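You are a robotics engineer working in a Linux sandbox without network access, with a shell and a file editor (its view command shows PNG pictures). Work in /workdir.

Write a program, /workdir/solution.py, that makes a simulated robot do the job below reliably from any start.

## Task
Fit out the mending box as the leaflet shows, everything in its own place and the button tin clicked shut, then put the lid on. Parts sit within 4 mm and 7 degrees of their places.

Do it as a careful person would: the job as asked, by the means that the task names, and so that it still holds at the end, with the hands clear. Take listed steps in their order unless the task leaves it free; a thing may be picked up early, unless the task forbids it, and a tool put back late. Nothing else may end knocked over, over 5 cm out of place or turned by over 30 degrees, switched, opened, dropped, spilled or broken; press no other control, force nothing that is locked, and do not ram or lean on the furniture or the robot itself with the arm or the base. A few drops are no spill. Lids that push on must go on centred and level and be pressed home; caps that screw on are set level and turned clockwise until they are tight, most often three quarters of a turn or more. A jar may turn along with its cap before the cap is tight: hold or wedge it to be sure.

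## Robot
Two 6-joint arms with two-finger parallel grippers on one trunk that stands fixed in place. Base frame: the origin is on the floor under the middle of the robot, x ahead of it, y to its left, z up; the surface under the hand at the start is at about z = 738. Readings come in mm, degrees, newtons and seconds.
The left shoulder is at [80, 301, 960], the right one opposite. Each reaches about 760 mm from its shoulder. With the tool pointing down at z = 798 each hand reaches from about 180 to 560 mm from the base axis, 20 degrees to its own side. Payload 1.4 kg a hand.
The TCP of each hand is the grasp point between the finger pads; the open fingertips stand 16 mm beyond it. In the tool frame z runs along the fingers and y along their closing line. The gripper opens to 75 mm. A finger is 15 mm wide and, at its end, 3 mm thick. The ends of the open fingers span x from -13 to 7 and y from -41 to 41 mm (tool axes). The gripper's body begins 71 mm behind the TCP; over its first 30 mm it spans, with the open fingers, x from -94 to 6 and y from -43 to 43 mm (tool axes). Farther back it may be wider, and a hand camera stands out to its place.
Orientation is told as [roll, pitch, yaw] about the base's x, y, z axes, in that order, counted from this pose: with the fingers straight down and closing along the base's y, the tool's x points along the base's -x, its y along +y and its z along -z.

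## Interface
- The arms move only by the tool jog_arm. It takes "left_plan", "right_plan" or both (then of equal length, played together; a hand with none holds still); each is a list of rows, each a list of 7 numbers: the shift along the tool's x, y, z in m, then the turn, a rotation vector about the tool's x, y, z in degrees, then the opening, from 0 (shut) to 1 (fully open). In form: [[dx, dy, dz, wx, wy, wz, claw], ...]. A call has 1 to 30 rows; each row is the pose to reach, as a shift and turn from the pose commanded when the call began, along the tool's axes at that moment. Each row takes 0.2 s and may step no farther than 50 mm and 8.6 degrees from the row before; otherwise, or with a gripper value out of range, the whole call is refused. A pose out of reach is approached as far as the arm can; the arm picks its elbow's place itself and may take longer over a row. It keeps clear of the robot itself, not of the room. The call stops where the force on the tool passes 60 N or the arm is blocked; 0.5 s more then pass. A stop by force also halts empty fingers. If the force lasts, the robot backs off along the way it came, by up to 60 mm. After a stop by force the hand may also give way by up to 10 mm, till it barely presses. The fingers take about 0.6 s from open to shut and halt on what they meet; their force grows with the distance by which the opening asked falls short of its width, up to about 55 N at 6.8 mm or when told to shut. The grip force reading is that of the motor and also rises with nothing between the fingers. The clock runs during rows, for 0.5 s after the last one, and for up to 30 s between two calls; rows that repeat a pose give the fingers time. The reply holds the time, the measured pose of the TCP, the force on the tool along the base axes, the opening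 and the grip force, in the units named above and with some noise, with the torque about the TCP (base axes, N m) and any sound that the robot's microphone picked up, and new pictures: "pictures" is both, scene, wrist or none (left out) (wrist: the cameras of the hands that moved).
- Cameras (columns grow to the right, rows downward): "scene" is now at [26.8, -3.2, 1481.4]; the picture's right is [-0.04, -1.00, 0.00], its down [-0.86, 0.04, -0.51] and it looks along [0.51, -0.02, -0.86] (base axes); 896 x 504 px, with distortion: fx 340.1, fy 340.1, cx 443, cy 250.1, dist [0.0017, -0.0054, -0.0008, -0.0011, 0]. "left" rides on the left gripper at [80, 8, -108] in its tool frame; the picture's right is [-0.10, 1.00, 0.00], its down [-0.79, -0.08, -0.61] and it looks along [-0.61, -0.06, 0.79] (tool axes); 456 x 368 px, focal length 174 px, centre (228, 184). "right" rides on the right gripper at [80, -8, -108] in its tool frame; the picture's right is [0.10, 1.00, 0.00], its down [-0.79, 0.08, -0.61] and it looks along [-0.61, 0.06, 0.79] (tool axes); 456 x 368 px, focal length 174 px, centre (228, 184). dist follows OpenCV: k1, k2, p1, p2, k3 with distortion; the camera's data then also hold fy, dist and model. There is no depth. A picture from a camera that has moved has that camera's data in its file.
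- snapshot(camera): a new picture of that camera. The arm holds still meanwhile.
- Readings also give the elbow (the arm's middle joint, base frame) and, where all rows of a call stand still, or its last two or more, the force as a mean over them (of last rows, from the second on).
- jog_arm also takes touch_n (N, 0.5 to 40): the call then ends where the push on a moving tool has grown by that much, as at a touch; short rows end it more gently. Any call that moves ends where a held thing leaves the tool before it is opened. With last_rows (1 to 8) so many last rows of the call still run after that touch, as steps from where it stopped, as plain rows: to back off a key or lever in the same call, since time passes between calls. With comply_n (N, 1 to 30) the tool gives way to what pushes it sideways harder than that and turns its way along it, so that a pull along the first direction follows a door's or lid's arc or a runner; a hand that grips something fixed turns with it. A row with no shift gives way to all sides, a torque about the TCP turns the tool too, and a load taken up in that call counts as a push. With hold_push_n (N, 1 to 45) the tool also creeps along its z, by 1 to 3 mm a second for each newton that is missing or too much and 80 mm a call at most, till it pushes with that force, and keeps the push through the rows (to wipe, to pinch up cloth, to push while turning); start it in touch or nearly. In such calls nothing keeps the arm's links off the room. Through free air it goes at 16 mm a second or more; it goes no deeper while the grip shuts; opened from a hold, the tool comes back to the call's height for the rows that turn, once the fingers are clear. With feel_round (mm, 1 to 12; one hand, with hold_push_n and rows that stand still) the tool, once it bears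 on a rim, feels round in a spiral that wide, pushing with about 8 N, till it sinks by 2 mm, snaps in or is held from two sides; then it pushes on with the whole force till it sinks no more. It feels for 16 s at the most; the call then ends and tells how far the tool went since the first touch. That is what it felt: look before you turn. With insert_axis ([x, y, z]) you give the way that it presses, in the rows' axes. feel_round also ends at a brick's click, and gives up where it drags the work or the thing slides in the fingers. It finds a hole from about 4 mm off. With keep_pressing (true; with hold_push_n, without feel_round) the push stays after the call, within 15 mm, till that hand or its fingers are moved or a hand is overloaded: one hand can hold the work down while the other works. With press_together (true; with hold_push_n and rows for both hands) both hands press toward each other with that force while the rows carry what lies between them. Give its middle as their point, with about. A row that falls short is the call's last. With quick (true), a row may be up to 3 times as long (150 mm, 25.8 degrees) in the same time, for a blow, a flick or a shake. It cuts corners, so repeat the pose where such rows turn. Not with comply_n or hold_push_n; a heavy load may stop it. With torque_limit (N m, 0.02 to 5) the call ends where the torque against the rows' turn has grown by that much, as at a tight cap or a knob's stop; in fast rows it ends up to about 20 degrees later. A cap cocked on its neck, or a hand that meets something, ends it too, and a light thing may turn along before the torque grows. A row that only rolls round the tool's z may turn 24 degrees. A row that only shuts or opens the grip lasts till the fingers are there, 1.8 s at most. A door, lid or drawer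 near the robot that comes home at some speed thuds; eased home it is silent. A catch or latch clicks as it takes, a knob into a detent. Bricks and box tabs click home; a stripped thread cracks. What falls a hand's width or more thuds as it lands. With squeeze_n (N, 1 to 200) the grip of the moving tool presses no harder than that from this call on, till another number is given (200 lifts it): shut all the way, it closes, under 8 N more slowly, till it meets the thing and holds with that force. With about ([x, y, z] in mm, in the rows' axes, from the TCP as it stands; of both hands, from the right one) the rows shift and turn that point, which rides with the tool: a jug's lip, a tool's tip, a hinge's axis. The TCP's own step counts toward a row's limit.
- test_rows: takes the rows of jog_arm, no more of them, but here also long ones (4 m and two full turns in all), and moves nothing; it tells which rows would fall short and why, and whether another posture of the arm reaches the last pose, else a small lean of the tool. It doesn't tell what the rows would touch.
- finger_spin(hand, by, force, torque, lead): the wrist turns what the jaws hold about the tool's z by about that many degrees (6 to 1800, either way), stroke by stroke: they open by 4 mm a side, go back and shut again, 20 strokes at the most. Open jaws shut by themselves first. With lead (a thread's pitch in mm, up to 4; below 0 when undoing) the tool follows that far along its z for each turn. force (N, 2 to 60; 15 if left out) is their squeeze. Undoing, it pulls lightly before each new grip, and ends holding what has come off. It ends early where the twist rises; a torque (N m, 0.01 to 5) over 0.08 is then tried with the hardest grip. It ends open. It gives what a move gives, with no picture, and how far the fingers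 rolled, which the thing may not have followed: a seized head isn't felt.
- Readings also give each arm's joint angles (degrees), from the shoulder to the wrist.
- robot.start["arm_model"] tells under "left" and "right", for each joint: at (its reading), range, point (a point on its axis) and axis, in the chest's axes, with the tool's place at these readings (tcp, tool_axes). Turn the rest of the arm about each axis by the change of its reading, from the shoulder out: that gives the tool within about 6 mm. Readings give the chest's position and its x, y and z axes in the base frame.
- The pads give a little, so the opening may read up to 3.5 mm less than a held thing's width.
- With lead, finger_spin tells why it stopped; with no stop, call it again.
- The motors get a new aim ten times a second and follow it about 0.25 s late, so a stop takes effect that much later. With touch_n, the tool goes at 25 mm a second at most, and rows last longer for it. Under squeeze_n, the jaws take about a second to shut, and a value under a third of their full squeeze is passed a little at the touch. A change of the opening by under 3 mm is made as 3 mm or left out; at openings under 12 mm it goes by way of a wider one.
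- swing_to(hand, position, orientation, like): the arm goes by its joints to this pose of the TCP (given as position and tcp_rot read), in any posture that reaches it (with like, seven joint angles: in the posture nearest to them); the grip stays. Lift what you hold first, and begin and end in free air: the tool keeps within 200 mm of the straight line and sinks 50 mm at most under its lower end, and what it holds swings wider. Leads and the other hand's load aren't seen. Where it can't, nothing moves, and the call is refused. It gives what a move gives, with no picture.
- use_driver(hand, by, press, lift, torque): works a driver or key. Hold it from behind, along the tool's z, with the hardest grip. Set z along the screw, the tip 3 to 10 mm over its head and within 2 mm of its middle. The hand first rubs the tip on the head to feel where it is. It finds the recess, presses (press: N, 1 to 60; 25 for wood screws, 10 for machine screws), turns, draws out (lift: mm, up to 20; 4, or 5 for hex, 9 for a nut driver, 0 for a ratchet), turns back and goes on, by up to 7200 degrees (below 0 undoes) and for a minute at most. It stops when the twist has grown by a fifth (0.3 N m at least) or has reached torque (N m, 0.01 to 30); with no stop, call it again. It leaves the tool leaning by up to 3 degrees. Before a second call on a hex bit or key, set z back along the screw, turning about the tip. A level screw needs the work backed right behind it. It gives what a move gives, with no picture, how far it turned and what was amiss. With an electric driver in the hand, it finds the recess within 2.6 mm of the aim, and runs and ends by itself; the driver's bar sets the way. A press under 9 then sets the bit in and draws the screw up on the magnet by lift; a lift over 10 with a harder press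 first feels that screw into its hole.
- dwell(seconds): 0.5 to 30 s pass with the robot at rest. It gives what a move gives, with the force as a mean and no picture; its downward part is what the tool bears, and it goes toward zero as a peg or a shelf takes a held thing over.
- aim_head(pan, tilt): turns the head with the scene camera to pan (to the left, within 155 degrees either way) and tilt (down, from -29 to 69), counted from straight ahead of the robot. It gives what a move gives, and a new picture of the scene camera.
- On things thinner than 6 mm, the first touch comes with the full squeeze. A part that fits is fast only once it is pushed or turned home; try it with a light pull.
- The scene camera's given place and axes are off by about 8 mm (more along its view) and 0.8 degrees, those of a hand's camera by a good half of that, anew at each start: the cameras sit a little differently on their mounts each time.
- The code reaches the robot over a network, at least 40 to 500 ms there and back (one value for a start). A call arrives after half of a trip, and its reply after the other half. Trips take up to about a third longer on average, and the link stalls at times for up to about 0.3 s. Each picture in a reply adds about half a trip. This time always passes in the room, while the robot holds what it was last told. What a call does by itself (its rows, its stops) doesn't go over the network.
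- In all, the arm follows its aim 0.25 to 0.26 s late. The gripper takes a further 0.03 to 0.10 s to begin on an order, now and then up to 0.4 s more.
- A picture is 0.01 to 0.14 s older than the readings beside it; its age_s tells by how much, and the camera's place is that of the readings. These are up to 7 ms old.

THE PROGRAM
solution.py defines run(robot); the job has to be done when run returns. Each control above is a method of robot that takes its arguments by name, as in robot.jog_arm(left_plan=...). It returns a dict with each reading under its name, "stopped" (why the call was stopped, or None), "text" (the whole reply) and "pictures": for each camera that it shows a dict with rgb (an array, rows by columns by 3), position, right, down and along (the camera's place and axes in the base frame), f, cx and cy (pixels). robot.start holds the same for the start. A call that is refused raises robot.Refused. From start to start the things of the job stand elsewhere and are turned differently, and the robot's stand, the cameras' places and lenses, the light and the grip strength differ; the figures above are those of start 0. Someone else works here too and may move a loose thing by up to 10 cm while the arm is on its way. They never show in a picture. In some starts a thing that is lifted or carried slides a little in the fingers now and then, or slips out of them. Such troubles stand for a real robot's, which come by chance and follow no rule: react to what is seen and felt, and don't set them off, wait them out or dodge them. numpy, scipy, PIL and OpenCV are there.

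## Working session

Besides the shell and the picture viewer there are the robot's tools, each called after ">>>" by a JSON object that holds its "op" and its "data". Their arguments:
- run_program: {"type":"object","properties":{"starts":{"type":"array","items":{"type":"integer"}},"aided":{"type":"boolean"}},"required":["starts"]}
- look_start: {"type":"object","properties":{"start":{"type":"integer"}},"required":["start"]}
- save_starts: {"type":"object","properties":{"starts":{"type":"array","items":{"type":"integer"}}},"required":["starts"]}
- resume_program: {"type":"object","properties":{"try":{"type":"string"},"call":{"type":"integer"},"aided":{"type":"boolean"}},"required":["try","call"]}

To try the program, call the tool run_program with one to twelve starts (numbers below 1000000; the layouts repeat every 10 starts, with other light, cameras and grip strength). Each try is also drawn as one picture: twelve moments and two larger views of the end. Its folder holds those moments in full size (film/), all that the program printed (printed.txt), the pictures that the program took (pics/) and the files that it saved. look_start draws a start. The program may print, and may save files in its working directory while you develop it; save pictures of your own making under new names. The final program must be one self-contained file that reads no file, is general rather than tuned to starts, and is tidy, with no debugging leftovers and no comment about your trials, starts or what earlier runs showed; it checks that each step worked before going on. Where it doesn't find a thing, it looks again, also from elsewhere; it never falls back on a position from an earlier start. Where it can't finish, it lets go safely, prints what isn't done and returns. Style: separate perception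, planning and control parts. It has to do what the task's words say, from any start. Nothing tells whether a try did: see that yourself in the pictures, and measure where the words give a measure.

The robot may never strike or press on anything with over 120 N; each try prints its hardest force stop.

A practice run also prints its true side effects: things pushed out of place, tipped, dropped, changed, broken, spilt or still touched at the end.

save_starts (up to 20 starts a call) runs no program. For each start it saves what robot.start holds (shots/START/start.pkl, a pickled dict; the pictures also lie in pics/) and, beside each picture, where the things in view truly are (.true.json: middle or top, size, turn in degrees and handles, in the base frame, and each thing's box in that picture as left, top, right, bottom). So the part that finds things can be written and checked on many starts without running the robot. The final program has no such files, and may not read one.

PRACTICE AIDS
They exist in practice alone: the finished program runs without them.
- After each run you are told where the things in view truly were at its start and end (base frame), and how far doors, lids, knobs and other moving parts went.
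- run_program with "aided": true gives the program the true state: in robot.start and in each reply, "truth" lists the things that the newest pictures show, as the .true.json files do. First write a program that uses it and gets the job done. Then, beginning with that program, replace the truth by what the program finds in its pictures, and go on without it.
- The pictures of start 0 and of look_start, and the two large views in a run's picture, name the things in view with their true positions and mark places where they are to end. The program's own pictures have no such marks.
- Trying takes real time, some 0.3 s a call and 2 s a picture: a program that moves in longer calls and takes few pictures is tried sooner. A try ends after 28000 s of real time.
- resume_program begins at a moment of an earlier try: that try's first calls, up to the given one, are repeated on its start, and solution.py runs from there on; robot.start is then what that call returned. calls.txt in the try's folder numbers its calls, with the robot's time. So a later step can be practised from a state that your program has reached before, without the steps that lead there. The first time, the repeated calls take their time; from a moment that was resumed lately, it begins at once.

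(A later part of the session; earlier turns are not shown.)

```bash
cd /workdir && cat src/f_planning.py
```

```text
# ======================================================================================
# Planning
# ======================================================================================

CEILING = 88.0
APART = 42.0
REGRIP = 5.0
PLAY = 11.0

# How far beyond the TCP a pinch may lie, and what counts against that.
DEPTHS = ((3, 0.0), (8, 0.2), (12, 1.2), (18, 5.0))


def other(side):
    return SIDES[side == "left"]


def arm_bodies(side, tool):
    return [hand_body(FULL_OPENING).at(tool)] + limb_bodies(side, tool)


def drawn_in(side, azimuth, roll=0.0):
    """The pose of a hand that is held high and near its shoulder."""
    return joint_frames(side, (azimuth, 3, 102, 68, 0, roll))[-1]


class Grips:
    """Ways to hold a part: poses of the tool in the part's frame, with the width held and what counts against each."""

    def __init__(self, grips):
        self.poses, self.widths, self.flaws = map(np.array, zip(*grips))

    @classmethod
    def of(cls, part):
        grips, body = [], part.at(np.eye(4))
        for rank, (point, closing, width) in enumerate(part.pinches):
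            for y in (closing, -closing)[:1 + (part.turns != ROUND)]:
                pinch = pose(point)
                pinch[:3, :3] = np.c_[np.cross(y, np.roll(y, 1)), y, np.roll(y, 1)]
                for angle, (depth, flaw) in itertools.product(np.arange(0, 360, 7.5), DEPTHS):
                    grip = pinch @ pose(turn=(0, angle, 0)) @ pose(-UP * depth)
                    touches = body.distance(carry(grip, [(0, width / 2 - 1.5, min(depth, 12))]), 5)[0] < 0.5
                    if touches and body.distance(carry(grip, hand_points(round(width) + 8)), 5).min() > 2:
                        hidden = max(52 - angle_between(carry(grip, CAMERA.middle) - point, UP), 0) * part.swivels
                        grips.append((grip, width, flaw + 0.5 * rank + hidden / 10))
        return cls(grips)


class Station:
    """A pose in which a part is taken up or put down; onward is the cost of getting it from there to its seat."""

    def __init__(self, T, mouth=0.0, onward=np.inf):
        self.T, self.mouth, self.onward, self.costs = T, mouth, onward, None


class Planner:
    """Chooses grips, places, viewpoints and paths. Its costs are about 1 for each slight risk."""

    def __init__(self, world):
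        self.world, self.grips, self.random = world, {}, np.random.default_rng(0)

    def grips_for(self, part):
        if part.name not in self.grips:
            self.grips[part.name] = Grips.of(part)
        return self.grips[part.name]

    # ---- grips

    def rate(self, part, station, side, grips, without=None):
        """For each grip, the cost and the pose of the best way to have the hand at a station."""
        tools = (station.T @ part.symmetries)[None] @ grips.poses[:, None]
        tilt, slant = np.degrees(np.arccos(-tools[..., 2, 2].clip(-1, 1))), np.degrees(np.abs(tools[..., 2, 1]))
        some = np.nonzero((tilt < 80) & (slant < np.minimum(slant.min(1, keepdims=True) + 4, 35)))
        costs = np.full(tilt.shape, np.inf)
        above = tools[some] + np.outer([0, 0, station.mouth + 15, 0], [0, 0, 0, 1])
        room = np.minimum(*(self.world.calibration.room(side, poses) for poses in (tools[some], above)))
        costs[some] = np.where(room > 0.3, 5 / (room.clip(0) + 1) + (tilt[some] / 45) ** 2 + (slant[some] / 15) ** 2, np.inf)
        for width in np.unique(grips.widths):
            some = np.nonzero(np.isfinite(costs) & (grips.widths == width)[:, None])
            if len(some[0]):
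                costs[some] += self.tightness(tools[some], round(width + PLAY / 2), (part, without))
        return costs.min(1), tools[np.arange(len(tools)), costs.argmin(1)]

    def tightness(self, tools, opening, ignored):
        """The cost of how near a hand in each of some poses, and on its way down there, comes to things."""
        world, hand = self.world, hand_points(opening)
        leeway = 1 + np.linalg.norm(hand - (0, 0, 10), axis=1) / 45
        points = carry_all(tools, hand)
        floor = np.minimum(clearance(points, world.trays, 15), points[..., 2] - world.table)
        bodies = [body for body in world.fixed() + world.known() if body not in world.trays and body not in ignored]
        beside = clearance(points, bodies, 25)
        beside[:, ::3] = np.minimum(beside[:, ::3], clearance(points[:, ::3] + UP * 25, bodies, 25))
        beside = np.minimum(beside, clearance(points + UP * 65, [PLATFORM] + world.furniture, 25))
        floor, beside = (np.where(gaps < limit, gaps / leeway, 15).min(1) for gaps, limit in ((floor, 15), (beside, 25)))
        return np.where((floor > 0.5) & (beside > -1), 3 / (floor.clip(0) + 0.5) + 18 / (beside.clip(-1) + 1.6) - 1.2, np.inf)

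    def risk(self, part, tool, width):
        return self.tightness(tool[None], round(width + PLAY / 2), (part,))[0]

    def opening_for(self, part, tool, width):
        """The opening that leaves the fingers the most room between a part and its neighbours."""
        plays = np.array([1.8, 1.4, 1, 0.75, 0.5]) * PLAY
        openings = np.minimum(width + plays, FULL_OPENING).round()
        return openings[np.argmin([self.tightness(tool[None], opening, (part,))[0] + 30 / play for opening, play in zip(openings, plays)])]

    def costs_at(self, part, station, without=None):
        """The cost of each grip at a station, for each hand."""
        if station.costs is None:
            station.costs, station.tools = map(np.array, zip(*(
                self.rate(part, station, side, self.grips_for(part), without) for side in SIDES)))
        return station.costs

    # ---- routes of parts

    def free_spots(self, part):
        """Places on the table and its trays that have the most room round them."""
        world = self.world
        things = [Body("", [solid], tray.T, tray.scale) for tray in world.trays for solid in tray.solids[1:]]
        room = room_within(grown(world.top, -25) & ~footprints([world.box, PLATFORM] + things + world.furniture + world.known(part)))
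        reaches = np.array([np.linalg.norm((MAP - SHOULDERS[side])[..., :2], axis=-1) for side in SIDES])
        merit = np.where((room > part.reach + 5) & (reaches.min(0) < 600) & (reaches.min(0) > 200),
                         np.minimum(room, 70) - 0.2 * reaches.max(0).clip(520, 750), -np.inf)
        spots = []
        while len(spots) < 7 and np.isfinite(merit.max()):
            spot = MAP[np.unravel_index(merit.argmax(), merit.shape)]
            merit[np.linalg.norm(MAP - spot, axis=-1) < 110] = -np.inf
            spots.append(spot + UP * world.ground(spot))
        return spots

    def stopovers(self, part, seat):
        """Stations at which a part can be put down and taken anew on the way to its seat."""
        world, flaws = self.world, self.grips_for(part).flaws
        stations = [Station(world.seat(twin), twin.mouth) for twin in world.parts
                    if part.notch and twin.notch and twin is not part and not twin.seated]
        if part.paint != "ply":
            stations = [Station(part.standing(way, spot)) for spot in self.free_spots(part) for way in part.ways_to_rest(45)]
        for _ in range(3):
            onward = np.min([self.costs_at(part, station) + station.onward for station in stations + [seat]], 0)
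            for station in stations:
                station.onward = (station.costs + flaws + onward).min() + REGRIP
        return stations

    def dumps(self, part):
        """Stations at which to be rid of a held part: at rest if that can be, or else as it is held."""
        ways = [(way, 0.0) for way in part.ways_to_rest(45)] + [(spin(turn) @ part.T, 50.0) for turn in range(0, 360, 45)]
        return [Station(part.standing(way, spot), 0.0, cost) for spot in self.free_spots(part) for way, cost in ways]

    def seat_station(self, part):
        return Station(self.world.seat(part), part.mouth, 0.0)

    def pick(self, part, aside=False):
        """How to take a part up to get it to its seat, or else aside: the cost, hand, tool pose, width and stations ahead."""
        start, seat, grips = Station(part.T), self.seat_station(part), self.grips_for(part)
        taking, stations = self.costs_at(part, start) + grips.flaws, [seat][aside:]
        if not np.isfinite(taking).any():
            return np.inf, None, None, None, []
        totals = taking + self.costs_at(part, seat)
        if aside or totals.min() > taking.min() + (seat.costs + grips.flaws).min() + REGRIP:
            stations += [station for station in self.stopovers(part, seat) if part.gap(station.T, part.T)[0] > 20 + 100 * aside]
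            totals = taking + np.min([station.costs + station.onward for station in stations] + [taking + np.inf], 0)
        chance = self.random.random(totals.shape) * part.failures
        hand, grip = np.unravel_index((totals + chance).argmin(), totals.shape)
        return totals[hand, grip], SIDES[hand], start.tools[hand, grip], grips.widths[grip], stations

    def put(self, part, side, grip, width, stations):
        """Where to put a part as it is now held: the cost, the station and the tool's pose there."""
        choice = np.inf, None, None
        for station in sorted(stations, key=lambda station: station.onward):
            if station.onward < choice[0]:
                (cost,), (tool,) = self.rate(part, station, side, Grips([(grip, width, 0)]))
                choice = min(choice, (cost + station.onward, station, tool), key=lambda option: option[0])
        return choice

    def difficulty(self, part, without=None):
        """The least cost of taking a part up at all."""
        return (self.costs_at(part, Station(part.T), without) + self.grips_for(part).flaws).min()

    def hindrance(self, part):
        """A loose part that had better be moved before this one is taken, if there is one."""
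        cost, culprit = min(self.difficulty(part), 60), None
        for neighbour in self.world.neighbours(part) if cost > 3 * REGRIP else ():
            if not neighbour.seated and length(neighbour.centre - part.centre) < part.reach + neighbour.reach + 110:
                detour = self.difficulty(part, neighbour) + 2 * REGRIP
                if detour < cost and detour + self.difficulty(neighbour) < cost:
                    cost, culprit = detour + self.difficulty(neighbour), neighbour
        return culprit

    def press(self, part):
        """The hand, and its pose, to bear on the middle of a lid with shut fingers."""
        top = pose(UP * part.corners[:, 2].max() * part.scale)
        fingers = Grips((top @ spin(turn) @ pose(turn=(0, 180 + tilt, 0)) @ pose((-1, 0, -15)), 0, 0)
                        for tilt in range(-50, 51, 5) for turn in range(0, 360 // part.turns, 15))
        options = [(*self.rate(part, Station(self.world.seat(part)), side, fingers), side) for side in SIDES]
        costs, tools, side = min(options, key=lambda option: option[0].min())
        return side, tools[costs.argmin()] if np.isfinite(costs.min()) else None

    # ---- viewpoints

    def viewpoint(self, side, tools, body, eyes=(), margin=18.0, busy=()):
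        """A pose from which a hand's camera sees a body well, and differently from some eyes, with its cost.

        tools are the present poses of both hands; if the other one cannot make way, busy are the poses that it will take.
        """
        world, mount, count = self.world, self.world.calibration.mounts[side], 900
        low, high = np.transpose([(-25, 25), (115, 190), (-40, 40), (-105, 105), (-0.4, 0.4), (-0.7, -0.2), (140, 260)])
        draws = self.random.uniform(low, high, (count, 7))
        turns = Rotation.from_euler("ZYX", draws[:, :3] + (heading(body.centre - SHOULDERS[side]), 0, 0), degrees=True)
        distance = draws[:, 6] + margin + 90 * (np.arange(count) % 5 == 0)
        poses = np.tile(np.eye(4), (count, 1, 1))
        poses[:, :3, :3] = (turns * Rotation.from_euler("z", draws[:, 3:4], degrees=True)).as_matrix()
        aims = carry(mount, unit(np.c_[draws[:, 4:6], np.ones(count)]) * distance[:, None])
        poses[:, :3, 3] = body.centre - np.einsum("nij,nj->ni", poses[:, :3, :3], aims)
        points, lenses = carry_all(poses, hand_points(FULL_OPENING)), carry_all(poses, mount[None, :3, 3])[:, 0]
        arm = [limb for tool in busy for limb in arm_bodies(other(side), tool)]
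        feasible = ((world.calibration.room(side, poses) > 4) & (points[..., 2].min(1) > world.table + CEILING + margin - 18)
                    & (clearance(points, world.fixed() + world.known(), margin).min(1) >= margin)
                    & (clearance(points, arm, APART + 25).min(1) >= APART + 25))
        rays = unit(lenses - body.centre)
        joints = joints_for(side, poses)
        costs = distance / 60 + np.abs(joints - joints_for(side, tools[side])).max(1) / 120 + (-OUTWARD[side] * joints[:, 0] / 45).clip(0) ** 3
        costs += sum(2.5 * np.abs(rays @ unit(eye - body.centre)) ** 3 for eye in eyes) + 6 * np.maximum(0.6 - rays[:, 2], 0)
        hiding = [thing for thing in world.fixed() + world.known() if thing.name != body.name] + arm
        sizes = np.ptp(body.corners, axis=0)
        faces = np.abs(rays @ body.T[:3, :3]) @ (sizes.min() / sizes)
        marks = body.samples()
        if busy:
            marks = np.vstack([marks + 6 * unit(marks - body.centre), body.outward(np.vstack([8 * ring(9), 8 * ring(9) + 12 * UP]))])
        options = [(costs[k] - 1.5 * min(faces[k], 1) + 5 * (1 - unhidden(marks, lenses[k], hiding, 5).mean()), poses[k])
                   for k in np.argsort(np.where(feasible, costs - 1.5 * faces, np.inf))[:min(feasible.sum(), 45)]
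                   if self.limb_room(side, poses[k], arm) > 20]
        options.sort(key=lambda option: option[0])
        return next((option for option in options[:8] if not busy or self.path(
            side, tools, option[1], hand_points(FULL_OPENING))[1] > 18), (np.inf, None))

    # ---- paths

    def limb_room(self, side, tool, arm):
        """How far the forearm and wrist stay from the other arm and the furniture."""
        joints = np.array([frame[:3, 3] for frame in joint_frames(side, joints_for(side, tool))])
        points = np.vstack([np.linspace(joints[2], joints[3], 7), joints[4]])
        return min(clearance(points, arm, 150).min() - APART, clearance(points, self.world.furniture, 100).min()) - 42

    def path(self, side, tools, goal, points):
        """Poses that take a hand over the things to its goal, and the room that they leave.

        points lie on the hand and on what it holds, in the tool's frame.
        """
        world, arm = self.world, arm_bodies(other(side), tools[other(side)])
        ends = [joints_for(side, T) for T in (tools[side], goal)]
        near = [drawn_in(side, joints[0], joints[5]) for joints in ends]

        def aloft(T, ceiling):
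            return raised(T, max(world.table + ceiling - carry(T, points)[:, 2].min(), 0))

        def room(poses):
            hand = carry_all(np.array(poses), points)
            beside = clearance(hand, world.furniture + [PLATFORM], 25).min(1)
            allowance = np.max([25 - beside[k] - 0.15 * np.abs(hand - hand[k]).max((1, 2)) for k in (0, -1)], 0)
            return min((beside + allowance.clip(0)).min(), clearance(hand, arm, APART + 25).min() - APART,
                       *(self.limb_room(side, T, arm) for T in poses[::-2]))

        options = []
        for ceiling, detour in ((CEILING, []), (1.7 * CEILING, []), (CEILING, near[:1]), (CEILING, near[1:]), (CEILING, near)):
            stops = [joints_for(side, T) for T in (aloft(tools[side], ceiling), *detour, aloft(goal, ceiling))]
            poses = [tools[side], aloft(tools[side], ceiling)]
            for a, b in zip(stops, stops[1:]):
                poses += [aloft(joint_frames(side, q)[-1], ceiling) for q in np.linspace(a, b, 2 + int(np.abs(a - b).max() / 4))[1:-1]]
            poses += [aloft(goal, ceiling), goal]
            options.append((poses, room(poses)))
            if options[-1][1] > 18:
                break
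        return max(options, key=lambda option: option[1])
```

```bash
cd /workdir && cat src/e_world.py
```

```text
USUAL_TABLE = 740.0
LONG, LARGE = 80, 150
DOUBTFUL, SURE = 0.09, 0.25
ASKEW = 4.5

# How far a pose may be off, as three shifts and three turns; between the fingers they are along the tool's axes.
LOOSE, SEATED = (4, 4, 5, 10, 10, 10), (1.5, 1.5, 2.5, 3, 3, 3)
HELD, SLIPPED, SWIVELLED = (3, 1, 3, 0.15, 0.15, 0.15), (3, 1, 3, 1, 7, 1), (2, 2, 2, 6, 6, 6)


def resting(thing):
    slide = max(2 * thing.grain, 3.5)
    return slide, slide, 0.9, 0.3, 0.3, min(np.degrees(1.5 * slide / thing.reach), 12)


def best(bodies):
    return max(filter(None, bodies), key=lambda body: body.merit, default=None)


class World:
    """What is known about the things on the table, and how pictures add to it."""

    def __init__(self, start):
        self.calibration = Calibration(start)
        self.box = Thing("box", box_solids())
        self.table, self.top = USUAL_TABLE, (np.abs(MAP[..., :2] - (500, 100)) < (300, 600)).all(-1)
        self.balance = dict.fromkeys(("scene", *SIDES), 1)
        self.trays, self.furniture, self.steps, self.parts = [], [], [], []

    def fixed(self):
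        return [thing for thing in (self.box, PLATFORM, *self.trays, *self.furniture) if thing.T is not None]

    def known(self, but=None):
        return [part for part in self.parts if part.T is not None and (but is None or part.name != but.name)]

    def neighbours(self, thing):
        return [part for part in self.known(thing) if part.reach <= LARGE]

    def ground(self, point):
        """The height of what lies under a point."""
        for holder in self.trays + [self.box] * bool(self.parts):
            if (np.abs(holder.inward(point)[:2]) < holder.bounds[0, 1, :2]).all():
                return self.table + holder.bounds[0, 1, 2] * holder.scale
        return self.table

    def seat(self, part):
        return self.box.T @ part.seat

    def lookouts(self):
        """Places over which to look for something that is missing, the likeliest first."""
        holders = self.trays[:1] + [self.box]
        places = [holder.outward(np.multiply(holder.bounds[0, 1], corner)) for holder in holders
                  for corner in ((0.5, 0.5, 0), (-0.5, -0.5, 0), (0.6, -0.6, 0), (-0.6, 0.6, 0))]
        reached = np.min([np.linalg.norm((MAP - SHOULDERS[side])[..., :2], axis=-1) for side in SIDES], 0) < 700
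        spread = MAP[::55, ::55][(self.top & reached & ~footprints(self.furniture + holders))[::55, ::55]]
        return places + sorted(spread, key=lambda place: length(place - holders[0].centre))

    # ---- views

    def view(self, reply, camera):
        view = View(reply["pictures"][camera], camera, reply)
        view.rgb = view.rgb * self.balance[camera]
        return self.place_camera(view)

    def place_camera(self, view):
        """Gives the view the camera pose and the hands that the readings imply."""
        view.T, view.spotter, view.hands = self.calibration.camera_pose(view), None, []
        for side in SIDES:
            tool = self.calibration.true_tool(side, tool_read(view.reply, side))
            view.hands.append(hand_body(round(view.reply[side + "_grip_width"])).at(tool))
            view.hands += limb_bodies(side, tool) if side != view.camera else []
        return view

    def balance_colours(self, views):
        """Takes the colour cast of one camera from how it sees the lining of the empty box."""
        floor = self.box.outward(grid((120, 8), (70, 8), (0, 1)) + UP * FLOOR)
        seen = np.vstack([view.sample(view.project(floor)[None])[0][view.sees(floor, [self.box] + view.hands, 0.1)]
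                          for view in views]) + 1
        cast = np.median(seen / seen.mean(1, keepdims=True), 0) * np.mean(PAINT["lining"]) / PAINT["lining"]
        self.balance[views[0].camera] = gains = np.float32(cast ** -0.7)
        for view in views:
            view.rgb, view.spotter = view.rgb * gains, None

    def spotter(self, view, thing):
        backdrop = [body for body in self.fixed() + self.known() if body.reach > LARGE and body.name != thing.name] + view.hands
        if view.spotter is None or view.spotter.backdrop != backdrop:
            view.spotter = Spotter(view, backdrop, self.table, self.top)
        return view.spotter

    def in_view(self, part, view):
        """The share of the part that the view shows."""
        return view.sees(part.samples(), self.fixed() + self.known(part) + view.hands, 5).mean()

    # ---- the box as the measuring mark

    def overlooks_box(self, view):
        return view.eye[2] > self.table + 95 and length(view.eye - self.box.centre) < 480 and view.shows(view.project(self.box.centre))

    def register(self, view, swing=0.0, limit=40):
        """Fits the camera of a view to the box and learns from that; swing is how far its aim may be off."""
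        expected = self.place_camera(view).T
        own = view.hands[0 if view.camera == "left" else -1] if view.camera in SIDES else None

        def sight():
            hands = [body.at(view.T @ inverse(expected) @ body.T) if body is own else body for body in view.hands]
            return view, self.box, self.known() + self.trays + hands

        def aim(x):
            view.T = moved(expected, turn=x, about=own.outward((-44, 0, -100)) if own else None)

        def arrange(x):
            view.T = moved(guess, *(x * spreads).reshape(2, 3))

        if swing:
            search(aim, grid(*[(swing, swing / 10)] * 3), sight())
        guess, spreads = view.T, np.repeat((10.0, 3.0) if swing else (4.0, 1.0), 3)
        _, covariance, outlines = fit(arrange, 6, lambda: [sight()], (8, 6, 4, 2) if swing else (5, 2))
        view.agreement = agreement(outlines, 30)
        noise = 0.6 * covariance * np.outer(spreads, spreads) + np.diag(np.repeat((0.05, 0.01), 3)) ** 2
        view.surprise = self.calibration.learn(view, self.box, noise, limit) if view.agreement > 0.35 else np.inf
        self.move_box(self.calibration.box_pose)
        self.place_camera(view)
        view.registered = view.surprise < limit
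        return view.registered

    def move_box(self, T):
        for part in self.known():
            if part.seated:
                part.T = T @ inverse(self.box.T) @ part.T
        self.calibration.state[:4] = [*T[:3, 3], heading(T[:3, 0])]
        self.box.T, self.box.scale, self.table = self.calibration.box_pose, self.calibration.scale, T[2, 3]

    # ---- poses of single things

    def fitted(self, thing, T, views, spreads, axes=np.eye(3)):
        """The thing in the pose near T at which its edges fall on those in the views, of which the last counts as true."""
        body, views = thing.at(T), [copy.copy(view) for view in views]
        centre, cameras = body.centre, [view.T for view in views]

        def arrange(x):
            body.T = moved(T, *(x[:6] * spreads).reshape(2, 3) @ axes.T, centre)
            for view, camera, shift in zip(views, cameras, x[6:].reshape(-1, 3)):
                view.T = moved(camera, shift * (0.25 if view.registered and views[-1].registered else 1.5))

        scenery = self.fixed() + self.known(thing)
        spans = (7, 5, 3, 2) if thing.reach > LONG else (3, 2) if views[-1].camera == "scene" else (6, 3, 2)
        outlines = fit(arrange, 3 + 3 * len(views), lambda: [(view, body, scenery + view.hands) for view in views], spans)[2]
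        body.agreement = agreement(outlines, 4)
        body.support = (body.agreement - 0.3) * sum(map(len, outlines))
        return body

    def rated(self, body, views):
        """Notes on a fitted body how much of the pictures it explains, and how certain that makes it."""
        areas = [Patch(self.spotter(view, body), body, body.centre, self.neighbours(body), 0).match(body.T)[:2]
                 for view in views if view.shows(view.project(body.centre))]
        explained, in_view = np.sum(areas + [(0, 0)], 0)
        if body.reach > LONG:
            explained = max(explained, in_view * (body.agreement - 0.45))
        solid = self.furniture + [part for part in self.neighbours(body) if part.certainty > SURE]
        if clearance(body.samples(), solid, 5).min() < -1:
            explained = min(explained, 0.4 * explained)
        body.merit = explained * (body.agreement + 0.15)
        body.certainty = body.merit / (in_view + 0.15 * body.reach ** 2)
        return body

    def rested(self, thing, T, view):
        """The nearest resting pose, at the same place in the view, and how many mm it differs from T."""
        ups = np.array([(rest @ thing.symmetries)[:, 2, :3] for rest in thing.rests]).reshape(-1, 3) @ T[:3, :3].T
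        up, centre = ups[ups[:, 2].argmax()], thing.at(T).centre
        T = moved(T, turn=unit(np.cross(up, UP)) * angle_between(up, UP), about=centre)
        drop, ray = self.ground(centre) - thing.at(T).foot, unit(centre - view.eye)
        shift = np.r_[ray[:2] * drop * ray[2] / max(ray[2] ** 2, 0.3), drop]
        return moved(T, shift), np.hypot(drop, np.radians(angle_between(up, UP)) * min(thing.reach, 40))

    def refined(self, thing, T, views):
        """The thing fitted and rated near T: at rest on the ground, unless the pictures show that it leans or lies higher."""
        level, off = self.rested(thing, T, views[-1])
        still = self.rated(self.fitted(thing, level, views, resting(thing)), views)
        if off > ASKEW or len(views) > 1:
            free = self.rated(self.fitted(thing, T if off > ASKEW else still.T, views, LOOSE), views)
            if self.rested(thing, free.T, views[-1])[1] > ASKEW and free.merit > still.merit + (off <= ASKEW) * 0.1 * abs(still.merit):
                return free
        return still

    def spotted(self, thing, views, area):
        """The best match for the thing within an area of the table, as seen in the last view; None if there is none."""
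        spotter, others, matches = self.spotter(views[-1], thing), self.neighbours(thing), []
        ways = thing.ways_to_rest(np.degrees(3 * thing.grain / thing.reach))
        middle = np.mean([thing.at(rest).centre[2] - thing.at(rest).foot for rest in thing.rests])
        for place in spotter.places(thing, self.table + middle + 3, others, area, 5 if thing.reach < LARGE else 8):
            patch = Patch(spotter, thing, place, others, max(0.55 * thing.reach, 12))
            foot = [*place[:2], self.ground(place) if isinstance(thing, Part) else self.table]
            found = sorted((patch.match(thing.standing(way, foot)) for way in ways), key=lambda match: -match[0])
            matches += [match for k, match in enumerate(found[:12]) if all(
                thing.gap(match[2], better[2])[1] > 40 for better in found[:k])]
        matches.sort(key=lambda match: -match[0])
        return best(self.refined(thing, T, views) for gain, _, T in matches[:5] if gain > max(0.45 * matches[0][0], 0))

    def review(self, part, views):
        """Fits a loose part anew to the views that show it, and forgets its place if it is not there."""
        shares = [self.in_view(part, view) for view in views]
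        views = [view for view, share in zip(views, shares) if share > 0.3]
        if not views:
            return False
        body = self.refined(part, part.T, views)
        if body.certainty < (SURE if body.agreement < 0.65 else DOUBTFUL):
            body = best([body, self.spotted(part, views, round_about([part.centre], part.reach + 20))])
        if body.agreement < 0.6 and len(views) > 1:
            ray = unit(views[-1].eye - body.centre)
            body = best([body] + [self.refined(part, moved(body.T, ray * nearer), views) for nearer in (9, 18, 30)])
        if part.turns == ROUND and not part.reversible and self.rested(part, body.T @ part.flip, views[-1])[1] < ASKEW:
            body = best([body, self.refined(part, body.T @ part.flip, views)])
        if body.certainty > DOUBTFUL:
            part.T, part.certainty = body.T, body.certainty
        elif max(shares) > 0.6:
            part.forget()
        return body.certainty > DOUBTFUL

    def search_for(self, parts, views):
        """Looks for parts in the last view, the plainest first, and keeps each match that is better than what was known."""
        for part in sorted(parts, key=lambda part: -part.reach + {"black": 11, "white": 12}.get(part.paint, 0)):
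            area = grown(self.top, 12 if part.reach < LONG else -20) & ~footprints(self.furniture) & ~round_about(part.examined, 22)
            body = self.spotted(part, views, area)
            if body and any(length(body.centre - place) < 12 for place in part.examined):
                continue
            if body and body.certainty > max(part.certainty, DOUBTFUL):
                part.T, part.certainty = body.T, body.certainty

    def notch_side(self, part, views):
        """Above zero if a divider's notch shows where its pose has it, below zero if it shows at the other end."""
        evidence = 0.0
        for view in views:
            face = 2.1 * np.sign(part.inward(view.eye)[1])
            spots = np.array([[[(end * part.notch + x, face, z) for x in np.arange(-8, 8.1)] for z in np.arange(13, 20.1)]
                              for end in (1, -1)])
            points = part.outward(spots.reshape(-1, 3))
            rows = view.sees(points, self.fixed() + self.known(part) + view.hands, 1).reshape(spots.shape[:3]).all((0, 2))
            if rows.sum() > 2:
                strips = np.log(view.sample(view.project(points)[None]).reshape(spots.shape)[:, rows] + 20)
                profile = np.median(strips - strips[:, :, [0, 1, -2, -1]].mean(2, keepdims=True), 1)
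                evidence -= np.diff(np.linalg.norm(profile, axis=-1)[:, 4:-4].max(1))[0]
        return evidence

    def in_hand(self, part, tool, views):
        """The held part fitted to the views, or None if they do not show it between the fingers."""
        def better(body, starts, spreads):
            rival = max((self.fitted(part, T, views, spreads, tool[:3, :3]) for T in starts), key=lambda b: b.agreement)
            return rival if rival.agreement > body.agreement + 0.05 else body

        ray = unit(part.centre - views[-1].eye)
        body = self.fitted(part, part.T, views, HELD, tool[:3, :3])
        body = better(body, [moved(part.T, ray * far) for far in (-4, 4)], HELD)
        body = better(body, [body.T], SLIPPED)
        if part.swivels:
            pinch, level = carry(body.T, part.pinches[0][0]), body.T[:3, :3].T
            starts = [moved(body.T, turn=turn, about=pinch) for turn in np.vstack([0 * UP, 9 * ring(6), 20 * ring(10)]) @ level]
            body = max((self.fitted(part, T, views, SWIVELLED, tool[:3, :3]) for T in starts), key=lambda b: b.support)
        if body.agreement < 0.6:
            slips = [moved(part.T, turn=tool[:3, 1] * angle, about=carry(tool, (0, 0, 8))) for angle in
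                     np.array([-1, -0.6, -0.35, -0.15, 0.15, 0.35, 0.6, 1]) * min(2400 / part.reach, 70)]
            slips += [moved(part.T, way * far) for way in (-UP, tool[:3, 0], -tool[:3, 0]) for far in (6, 13)]
            body.agreement += 0.05
            body = better(body, slips, SLIPPED)
        return body if body.agreement > 0.35 else None

    def seen_through(self, body, views):
        """The share of the edges that a body in the box would hide and that the views show all the same."""
        shown, scenery = [np.zeros(6)], self.fixed() + self.known(body)
        behind = [self.box] + [part for part in self.neighbours(body) if length(part.centre - body.centre) < body.reach]
        for view, thing in itertools.product(views, behind):
            outline = Outline(view, thing, scenery + view.hands)
            if len(outline):
                outline.match(2)
                sides = view.rays(np.vstack([outline.pixels + 1.5 * side * outline.normals for side in (-1, 1)]))
                points = thing.outward(outline.points)
                covered = (trace([body], view.eye, sides)[0].reshape(2, -1) < np.linalg.norm(points - view.eye, axis=1)).all(0)
                shown.append(outline.confirmed()[covered])
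        return np.concatenate(shown).mean()

    def check_seat(self, part, views):
        """Notes and returns whether the views show the part in its place."""
        seat = self.seat(part)
        home, astray = self.fitted(part, seat, views, SEATED), self.fitted(part, part.T, views, LOOSE)
        body = astray if astray.agreement > home.agreement + 0.12 else home
        shown = body.agreement > max(self.seen_through(body, views) + 0.15, 0.25)
        shift, turn = part.gap(body.T, seat)
        part.T, part.seated = body.T if shown else part.T, shown and shift < 3.5 and turn < 6
        return part.seated

    # ---- the table as a whole

    def mapped(self, views, feature, height=0):
        """The cells of the table's map in which any of the views shows a feature."""
        spotters = [self.spotter(view, self.box) for view in views]
        return np.any([spotter.mapped(getattr(spotter, feature), self.table + height) for spotter in spotters], 0)

    def find_top(self, views):
        """Maps the table's top from views of the head's camera."""
        bare = self.mapped(views, "bare")
        found = pieces(grown(grown(bare, -14), 14))
        if found:
            corners = corners_of(np.vstack([cells for cells in found if len(cells) > 0.12 * len(found[0])]))
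            border = bare & grown(self.mapped(views, "clear") & ~bare, 6)
            tops = (covered([rectangle_round(corners, angle)]) for angle in np.arange(0, 90, 0.5))
            self.top = max(tops, key=lambda top: (top & border & ~grown(top, -12)).sum())
        for view in views:
            view.spotter = None

    def find_large(self, thing, views):
        return best(self.spotted(thing, [view], grown(self.top, -60)) for view in views)

    def find_box(self, views):
        self.find_top(views)
        box = self.find_large(self.box, views)
        if box is None:
            return False
        self.calibration.box_may_have_moved(30)
        self.move_box(raised(box.T, self.table - box.T[2, 3]))
        return sum(self.register(view, 2, np.inf) for view in views) > 0

    def survey(self, views):
        """Once the box is found, finds the other large things in views of the head's camera."""
        self.steps = leaflet_steps(self.box.scale)
        self.parts, self.trays, self.furniture = sum(self.steps, []), [], []
        self.find_top([self.place_camera(view) for view in views])
        lid = self.find_large(self.parts[-1], views)
        if lid:
            self.parts[-1].T, self.parts[-1].certainty = lid.T, DOUBTFUL
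        self.find_trays(views)
        self.find_furniture(views)

    def find_trays(self, views):
        """The tray with the stands is known by its shape, any other by having the same colour."""
        tray = Thing("notions tray", notions_tray_solids(), self.box.scale)
        tray.grain = 8.0
        tray = self.find_large(tray, views)
        if tray is None:
            return
        self.trays = [tray]
        fittings = Thing(tray.name, tray.solids[5:], tray.scale)
        tray.T = max((tray.T, tray.T @ spin(180)), key=lambda T: self.fitted(fittings, T, views, resting(fittings)).agreement)
        tray.T = self.fitted(tray, tray.T, views, resting(tray)).T
        alike = self.mapped(views, "like_tray", TRAY_FLOOR) & grown(self.top, -10) & ~grown(footprints([tray, self.box]), 15)
        for cells in pieces(grown(alike, -5), 45)[:1]:
            middle, size, angle = cv2.minAreaRect(np.float32(cells[:, :2]))
            if min(size) > 150:
                self.trays.append(Body("tray", tray_solids(np.add(size, 10) / 2), pose((*middle, self.table), UP * angle)))

    def find_furniture(self, views):
        """What is large and not yet known is the leaflet, if it has no vivid colours, or else a basket."""
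        large = [body for body in [self.box] + self.trays + self.known() if body.reach > LARGE]
        hidden = covered(views[0].on_level(views[0].project(body.outward(body.corners)), self.table) for body in large)
        bare = grown(grown(self.mapped(views, "bare"), -13), 13)
        unknown = grown(self.top & self.mapped(views, "clear") & ~bare & ~grown(hidden, 6), -20)
        vivid = self.mapped(views, "vivid")
        for cells in pieces(grown(unknown, -30), 30):
            area = grown(grown(covered([cells]), 45) & unknown, 20)
            if vivid[area].mean() < 0.06 and area.sum() * CELL ** 2 > LARGE ** 2:
                self.furniture.append(self.leaflet_behind(MAP[area], views))
            else:
                self.furniture.append(Body("basket", basket_solids(corners_of(MAP[area])), pose(UP * self.table)))

    def leaflet_behind(self, cells, views):
        """The leaflet that hides these cells: it stands on their longest side that faces the robot."""
        corners = corners_of(cells)
        inward = np.cross(UP, np.roll(corners, -1, 0) - corners)
        T = spin(heading(inward[inward[:, 0].argmax()]))
        xs, ys, _ = (cells @ T[:3, :3]).T
        foot = ys[xs < xs.min() + 25]
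        T, scale = T @ pose((xs.min(), (foot.min() + foot.max()) / 2, self.table)), np.ptp(foot) / LEAFLET_WIDTH
        leaflet = Body("leaflet", leaflet_solids())

        def arrange(x):
            leaflet.T, leaflet.scale = T @ pose((8 * x[0], 8 * x[1], 0), (0, 2 * x[2], 2 * x[3])), scale + 0.03 * x[4]

        fit(arrange, 5, lambda: [(view, leaflet, self.fixed() + view.hands) for view in views], (8, 5, 2))
        return leaflet
```

```bash
cd /workdir && cat src/b_models.py
```

```text
# ======================================================================================
# Models of the robot and of the things, the things at nominal size
# ======================================================================================

PAINT = {
    "table": (109, 124, 106), "tray": (70, 74, 78), "lining": (160, 146, 120), "walnut": (130, 84, 48),
    "beech": (195, 155, 100), "ply": (215, 188, 138), "oak": (130, 94, 58), "hole": (34, 22, 12), "hand": (55, 54, 52),
    "white": (200, 195, 185), "yellow": (205, 165, 35), "red": (160, 38, 34), "green": (42, 106, 48), "blue": (44, 76, 155),
    "black": (38, 38, 36), "purple": (104, 58, 135), "cap": (240, 236, 224), "gold": (185, 145, 55), "silver": (210, 208, 205),
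    "grey": (125, 123, 120), "crimson": (168, 50, 52), "orange": (222, 98, 44), "pink": (222, 132, 165), "tin": (50, 105, 145),
    "buttons": (135, 125, 100), "paper": (215, 210, 203), "basket": (185, 180, 160), "dull gold": (92, 52, 16),
    "dull silver": (90, 88, 86),
}
METALS, MOTLEY = ("gold", "silver"), ("buttons",)

# The six joints that move, each counted about its own axis.
SHOULDERS = {"left": np.array([60.0, 300.0, 960.0]), "right": np.array([60.0, -300.0, 960.0])}
OUTWARD = {"left": 1, "right": -1}
JOINT_OFFSETS = ((0, 0, 0), (20, 0, 0), (0, 0, 264), (-60, 0, 245), (0, 0, 73.9), (0, 0, 0))
JOINT_AXES = np.eye(3)[[2, 1, 1, 1, 0, 2]]
JOINT_LIMITS = np.array([[-120, -80, 19, -86, -84, -116], [120, 116, 168, 86, 84, 116]])
WRIST_TO_TCP = np.array([44.0, 0.0, 166.4])
FULL_OPENING = 75.0


def joint_frames(side, joints):
    """The frame of each joint and, last, that of the tool."""
    frames = [pose(SHOULDERS[side])]
    for offset, axis, angle in zip(JOINT_OFFSETS, JOINT_AXES, joints):
        frames.append(frames[-1] @ pose(offset, axis * angle))
    return frames[1:] + [frames[-1] @ pose(WRIST_TO_TCP)]


def joints_for(side, tools):
    """Joint angles for a tool pose or an array of them; out of reach the elbow comes out straight."""
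    x, z = tools[..., :3, 0], tools[..., :3, 2]
    wrist = tools[..., :3, 3] - tools[..., :3, :3] @ WRIST_TO_TCP - SHOULDERS[side]
    out = unit(wrist * [1, 1, 0])
    pitch = np.arctan2((z * out).sum(-1), z[..., 2]) % (2 * np.pi)
    far, high = (wrist * out).sum(-1) - 20 - 73.9 * np.sin(pitch), wrist[..., 2] - 73.9 * np.cos(pitch)
    upper, fore = 264.0, np.hypot(60, 245)
    bend = np.arccos(np.clip((far ** 2 + high ** 2 - upper ** 2 - fore ** 2) / (2 * upper * fore), -1, 1))
    shoulder = np.arctan2(far, high) - np.arctan2(fore * np.sin(bend), upper + fore * np.cos(bend))
    elbow = bend + np.arctan2(60, 245)
    level = out * np.cos(pitch)[..., None] - UP * np.sin(pitch)[..., None]
    return np.degrees(np.stack([np.arctan2(out[..., 1], out[..., 0]), shoulder, elbow, pitch - shoulder - elbow,
                                np.arcsin(np.clip((z * np.cross(out, UP)).sum(-1), -1, 1)),
                                np.arctan2((np.cross(level, x) * z).sum(-1), (level * x).sum(-1))], -1))


def reachable(side, tool):
    """The tool pose itself, or else a near one that the joints allow."""
    joints = joints_for(side, tool)
    allowed = np.clip(joints, *JOINT_LIMITS)
    return tool if (joints == allowed).all() else joint_frames(side, allowed)[-1]


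# Sections through a finger, from its tip: z, the x of its back and its thickness. Its front is straight.
FINGER = ((15, -4.3, 2.3), (3, -15.5, 4.1), (-14, -25.8, 7.5), (-42, -49.7, 19.4), (-54, -92, 24.3), (-65, -92, 25.2))
FINGER_FRONT = 6.5


def finger_solids(opening):
    return [Hull([(x, sign * (opening / 2 + y), z) for z, back, thick in pair for x in (back, FINGER_FRONT)
                  for y in (0, thick)], "hand") for sign in (-1, 1) for pair in zip(FINGER, FINGER[1:])]


def palm_solids(opening):
    half = max(opening / 2 + 26, 44)
    return [block((-94, 6), (-half, half), (-74, -62), "hand"), block((-94, 0), (-44, 44), (-100, -74), "hand"),
            Round((-170, -100), 30, "hand", at=(-44, 0))]


@functools.lru_cache(maxsize=None)
def hand_body(opening):
    return Body("hand", finger_solids(opening) + palm_solids(opening))


CAMERA = block((75, 99), (-20, 20), (-130, -106), "hand")


@functools.lru_cache(maxsize=None)
def hand_points(opening):
    """Points all over a hand and its camera, the closest together at the fingertips."""
    heights, backs, thicknesses = np.transpose(FINGER[::-1])
    points = []
    for z, count in ((15, 3), (9, 4), (3, 4), (-5, 5), (-14, 5), (-23, 5), (-32, 5), (-42, 5), (-54, 7)):
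        xs = np.linspace(np.interp(z, heights, backs), FINGER_FRONT, count)
        section = [(x, np.interp(z, heights, thicknesses)) for x in xs] + [(x, 0) for x in xs[[0, -1]] if z < 0]
        points += [(x, sign * (opening / 2 + y), z) for x, y in section for sign in (-1, 1)]
    plate, palm, wrist = palm_solids(opening)
    points += itertools.product(np.linspace(-94, 6, 5), np.linspace(-1, 1, 5) * plate.corners[:, 1].max(), [-62])
    return np.vstack([points, palm.corners, wrist.corners[::7], CAMERA.corners])


LIMBS = [Body("limb", [Round((-30, size + 30), radius, "hand")]) for size, radius in ((264, 45), (252, 42), (74, 38))]
LIMBS.append(Body("limb", [CAMERA, block((0, 75), (-15, 15), (-135, -95), "hand")]))


def limb_bodies(side, tool):
    """The upper arm, forearm, wrist and camera for a pose of the tool."""
    frames = joint_frames(side, joints_for(side, tool))
    return [limb.at(T) for limb, T in zip(LIMBS, (frames[1], frames[2] @ pose(turn=(0, -13.8, 0)), frames[3], tool))]


# The box's frame: x to the right as the leaflet draws it, y to the back, z up from the table.
FLOOR, SHOULDER, LIP = 10.0, 45.7, 52.4
SPINDLES = dict(zip(("white", "yellow", "red", "green", "blue", "black"), ((x, 53) for x in (-111, -69, -21, 21, 69, 111))))
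SOCKETS = {"green": (-20, -3), "purple": (20, -3)}
PEGS = {"gold": (-110, -3), "silver": (-70, -3)}
TIN_RING, CUSHION_RING, MUSHROOM_SOCKET, TAPE_FRAME = (0, -52), (-90, -52), (90, -11), (90, -58)
LONG_SLOT, SHORT_SLOTS = 20, (-45, 45)
TRAY_FLOOR, LEAFLET_WIDTH = 6.0, 430.0
ROUND = 48


def frame_solids(inner, outer, zs, paint, at=(0, 0)):
    """Four walls round a rectangle, given by its inner and outer half sizes."""
    x, y = at
    return [wall for s in (-1, 1) for wall in (
        block((x + s * inner[0], x + s * outer[0]), (y - outer[1], y + outer[1]), zs, paint),
        block((x - outer[0], x + outer[0]), (y + s * inner[1], y + s * outer[1]), zs, paint))]


def box_solids():
    solids = [block((-135, 135), (-85, 85), (0, FLOOR), "lining")]
    solids += frame_solids((135, 85), (145, 95), (0, SHOULDER), "walnut")
    solids += frame_solids((135, 85), (137.8, 87.6), (SHOULDER, LIP), "walnut")
    solids += frame_solids((26.3, 10.6), (30.3, 14.6), (FLOOR, 21.5), "beech", TAPE_FRAME)
    for end, rib in itertools.product((-1, 1), (np.array([3.9, 6.2]), np.array([-3.9, -6.2]))):
        solids.append(block((end * 135, end * 129.3), LONG_SLOT + rib, (FLOOR, 51.6), "walnut"))
        solids += [block(x + rib, (end * 85, end * 79.3), (FLOOR, 51.6), "walnut") for x in SHORT_SLOTS]
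    for colour, at in SPINDLES.items():
        solids += [Round((FLOOR, FLOOR + 0.3), 10.6, colour, at=at), Round((FLOOR, 42.8), 3, "beech", at=at)]
    for colour, at in zip(("gold", "grey"), PEGS.values()):
        solids += [Round((FLOOR, FLOOR + 0.3), 11.8, colour, at=at), Round((FLOOR, 56), 5.4, "beech", at=at)]
    solids += [Round((FLOOR, 27), 11.8, colour, 8.9, at) for colour, at in SOCKETS.items()]
    return solids + [Round((FLOOR, 29.5), 12.9, "beech", 10.7, MUSHROOM_SOCKET),
                     Round((FLOOR, 18), 26.9, "beech", 23.4, TIN_RING), Round((FLOOR, 18), 29.2, "beech", 25.8, CUSHION_RING)]


def lid_solids():
    return (frame_solids((128.8, 78), (145, 95), (37, 40.2), "walnut") + frame_solids((140, 90), (145, 95), (0, 37), "walnut")
            + [block((-128.8, 128.8), (-10.4, 10.4), (37, 40.2), "walnut"), block((-35, 35), (-6.7, 6.7), (40.2, 64), "beech")])


def divider_solids(half, notches, notched, whole):
    """A divider that is notched between two heights and whole between two others."""
    ends = np.reshape([-half, *(x + side for x in notches for side in (-3, 3)), half], (-1, 2))
    return [block((-half, half), (-2.1, 2.1), whole, "ply")] + [block(xs, (-2.1, 2.1), notched, "ply") for xs in ends]


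def tray_solids(half):
    inner = np.subtract(half, 3)
    return [block(*np.outer(inner, (-1, 1)), (0, TRAY_FLOOR), "tray")] + frame_solids(inner, half, (0, 12.5), "tray")


def notions_tray_solids():
    stands = [Round((TRAY_FLOOR, 17.4), radius, "oak", radius - 2.4, (-36.6, y)) for y, radius in ((97.5, 12.2), (30, 13.2), (-37.4, 12.2))]
    return tray_solids((159, 139)) + stands + [Round((TRAY_FLOOR, 34.5), 5.5, "beech", at=(-113, y)) for y in (30, -104.7)]


def basket_solids(outline):
    out = unit(outline - outline.mean(0))
    return [Hull(np.vstack([outline - 12 * out, outline + 6 * out + UP * 120]), "basket")]


def leaflet_solids():
    tent = [(x, y, z) for x, z in ((0, 0), (0.365, 0.63), (0.3, 0)) for y in (-0.5, 0.5)]
    return [Hull(np.multiply(tent, LEAFLET_WIDTH), "paper")]


def lathe(profile, paint):
    return [Round((low[0], high[0]), (low[1], high[1]), paint) for low, high in zip(profile, profile[1:])]


class Thing(Body):
    """A body that stands on the table.

    rests are the tilts about its x at which it stays put, the usual one first. It looks the same in
    so many turns about its z, and upside down if it is reversible.
    """

    def __init__(self, name, solids, scale=1.0, paint=None, rests=(0,), turns=1, reversible=False):
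        super().__init__(name, solids, None, scale, paint)
        self.rests, self.turns, self.reversible = [pose(turn=(tilt, 0, 0)) for tilt in rests], turns, reversible
        self.flip = moved(np.eye(4), turn=(180, 0, 0), about=self.middle * scale)
        self.symmetries = np.array([way @ spin(360 * k / turns) for way in (np.eye(4), self.flip)[:1 + reversible] for k in range(turns)])
        self.grain = float(np.clip(np.ptp(self.corners, axis=0).min() / 10, self.reach / 55, 10).clip(1.3))
        self.certainty = 0.0

    def standing(self, T, place):
        """The pose, turned like T, in which it stands on a place."""
        body = self.at(T)
        return moved(T, np.subtract(place, [*body.centre[:2], body.foot]))

    def likest(self, T, other):
        """Of the poses that look like T, the one turned most like another."""
        poses = T @ self.symmetries
        return poses[np.einsum("nij,ij->n", poses[:, :3, :3], other[:3, :3]).argmax()]

    def gap(self, T, other):
        """How far its middle is shifted, and how far it is turned, between two poses."""
        turn = difference(self.likest(T, other), other)[3:]
        turn = np.cross(turn, other[:3, 2]) if self.turns == ROUND else turn
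        return length(self.at(T).centre - self.at(other).centre), length(turn)

    def ways_to_rest(self, step):
        """Its different resting orientations, at most so many degrees apart."""
        ways = []
        for rest, angle in itertools.product(self.rests, np.linspace(0, 360, 4 * int(np.ceil(90 / step)), endpoint=False)):
            T = spin(angle) @ rest
            if not ways or np.einsum("nij,mij->nm", (T @ self.symmetries)[:, :3, :3], np.array(ways)[:, :3, :3]).max() < 1 + 2 * np.cos(np.radians(step / 2)):
                ways.append(T)
        return ways


class Part(Thing):
    """A thing that belongs in the box.

    seat is its pose in the box and mouth the height above that at which it enters its holder.
    Each pinch is a point to grip it at, the direction in which the fingers close and its width there.
    notch is the x of a notch that makes its ends differ; a lid is pushed on; what swivels can turn any way in the fingers.
    """

    def __init__(self, name, solids, scale, seat, mouth, pinches, squeeze=22, notch=None, lid=False, swivels=False, **looks):
        super().__init__(name, solids, scale, **looks)
        self.notch, self.lid, self.swivels = notch, lid, swivels
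        self.last_seen, self.examined, self.letdowns = None, [], []
        self.seat, self.mouth, self.squeeze = moved(seat, seat[:3, 3] * (scale - 1)), mouth * scale, squeeze
        self.pinches = [(np.multiply(point, scale), np.array(closing, float), width * scale) for point, closing, width in pinches]
        self.seated, self.failures, self.trouble = False, 0, "its turn did not come"

    def forget(self):
        self.last_seen = self.last_seen if self.T is None else self.centre
        self.T, self.certainty, self.seated = None, 0.0, False


def round_part(name, solids, scale, place, mouth, heights, width, level=FLOOR, **more):
    pinches = [((0, 0, height), (0, 1, 0), width) for height in heights]
    return Part(name, solids, scale, pose((*place, level)), mouth, pinches, turns=ROUND, **more)


def divider(name, solids, scale, seat, offsets, **more):
    pinches = [((x, 0, 30), (0, 1, 0), 4) for x in offsets]
    return Part(name, solids, scale, seat, LIP - FLOOR, pinches, squeeze=35, **more)


def reel(colour, scale):
    solids = [Round((4.3, 47.7), 12.2, colour), Round((0, 4.3), 12.9, "beech", 4.4), Round((47.7, 52), 12.9, "beech", 4.4),
              Round((0.3, 51.7), 4.4, "hole")]
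    return round_part(colour + " reel", solids, scale, SPINDLES[colour], 35, (43, 34, 26), 26, rests=(0, 90), reversible=True, squeeze=40)


def needle_case(colour, scale):
    solids = [Round((0, 45.6), 7.6, colour)] + lathe([(45.6, 8.2), (59.2, 8.2), (63, 6.3)], "cap")
    return round_part(colour + " needle case", solids, scale, SOCKETS[colour], 17, (50, 40, 30), 16, rests=(0, 90))


def thimble(metal, scale):
    solids = [Round((0, 1.6), 9.8, metal, 7.45), Round((0.3, 1.6), 7.45, "dull " + metal)] + lathe([(1.6, 9.4), (20.1, 7.7), (22, 4.5)], metal)
    return round_part(metal + " thimble", solids, scale, PEGS[metal], 20, (10, 13), 18.5, level=38.8, rests=(0, 94, 180), squeeze=16)


def tape_measure(scale):
    rim = carry(spin(7.5), ring(24))
    rim *= 25.5 / (np.abs(rim) ** 3.5).sum(1, keepdims=True) ** (1 / 3.5)
    solids = [Hull(np.vstack([rim - UP * 9.1, rim + UP * 9.1]), "pink"), Round((-9.3, 9.3), 11.1, "cap")]
    pinches = [((0, 11, 0), (0, 0, 1), 18), ((0, 4, 0), (1, 0, 0), 50), ((0, 0, 2), (1, 0, 0), 50)]
    return Part("tape measure", solids, scale, pose((*TAPE_FRAME, FLOOR + 25.2), (90, 0, 0)), 11.5, pinches,
                rests=(90, 0), turns=4, reversible=True, squeeze=18)


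def leaflet_steps(scale):
    """The parts, step by step as the leaflet has them put in."""
    tin = [Round((0, 43.8), 22.5, "tin", 19.4), Round((1, 45.5), 19.4, "buttons")]
    cushion = [Dome(17.3, 27.2, 26.25, 26.7, "crimson"), Round((0, 17.3), 25.2, "beech")]
    mushroom = [Dome(47.1, 47.1, 21.1, 16, "orange"), Round((42.6, 47.1), (20.6, 21.1), "orange"), Round((0, 42.6), 9.1, "beech")]
    return [
        [divider("long divider", divider_solids(134.3, SHORT_SLOTS, (21, 42), (0, 21)), scale,
                 pose((0, LONG_SLOT, FLOOR)), (0, 22, 70, 100), turns=2)],
        [divider(f"short divider {k + 1}", divider_solids(84.3, [LONG_SLOT], (0, 21), (21, 42)), scale,
                 pose((x, 0, FLOOR), (0, 0, 90)), (-8, -35, 46, -60, 62), notch=LONG_SLOT)
         for k, x in enumerate(SHORT_SLOTS)],
        [reel(colour, scale) for colour in SPINDLES],
        [needle_case(colour, scale) for colour in SOCKETS] + [thimble(metal, scale) for metal in PEGS],
        [round_part("button tin", tin, scale, TIN_RING, 8, (34, 38), 44.5, rests=(0, 90), squeeze=16),
         round_part("pin cushion", cushion, scale, CUSHION_RING, 8, (27, 30), 52, rests=(0, 90), squeeze=16)],
        [round_part("tin lid", lathe([(0, 26.15), (11.2, 26), (12.6, 23)], "silver"), scale, TIN_RING, 11, (6, 8), 52,
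                    level=FLOOR + 35, squeeze=16, lid=True)],
        [round_part("darning mushroom", mushroom, scale, MUSHROOM_SOCKET, 19.5, (47,), 42, rests=(0, 75), squeeze=40, swivels=True), tape_measure(scale)],
        [Part("box lid", lid_solids(), scale, pose((0, 0, SHOULDER)), LIP - SHOULDER,
              [((x, 0, 53), (0, 1, 0), 13) for x in (0, 12, 22)], squeeze=55, lid=True, turns=2)],
    ]


PLATFORM = Body("platform", [block((-300, 152), (-400, 400), (840, 894), "hand"), Round((894, 1250), 25, "hand")], np.eye(4))
```

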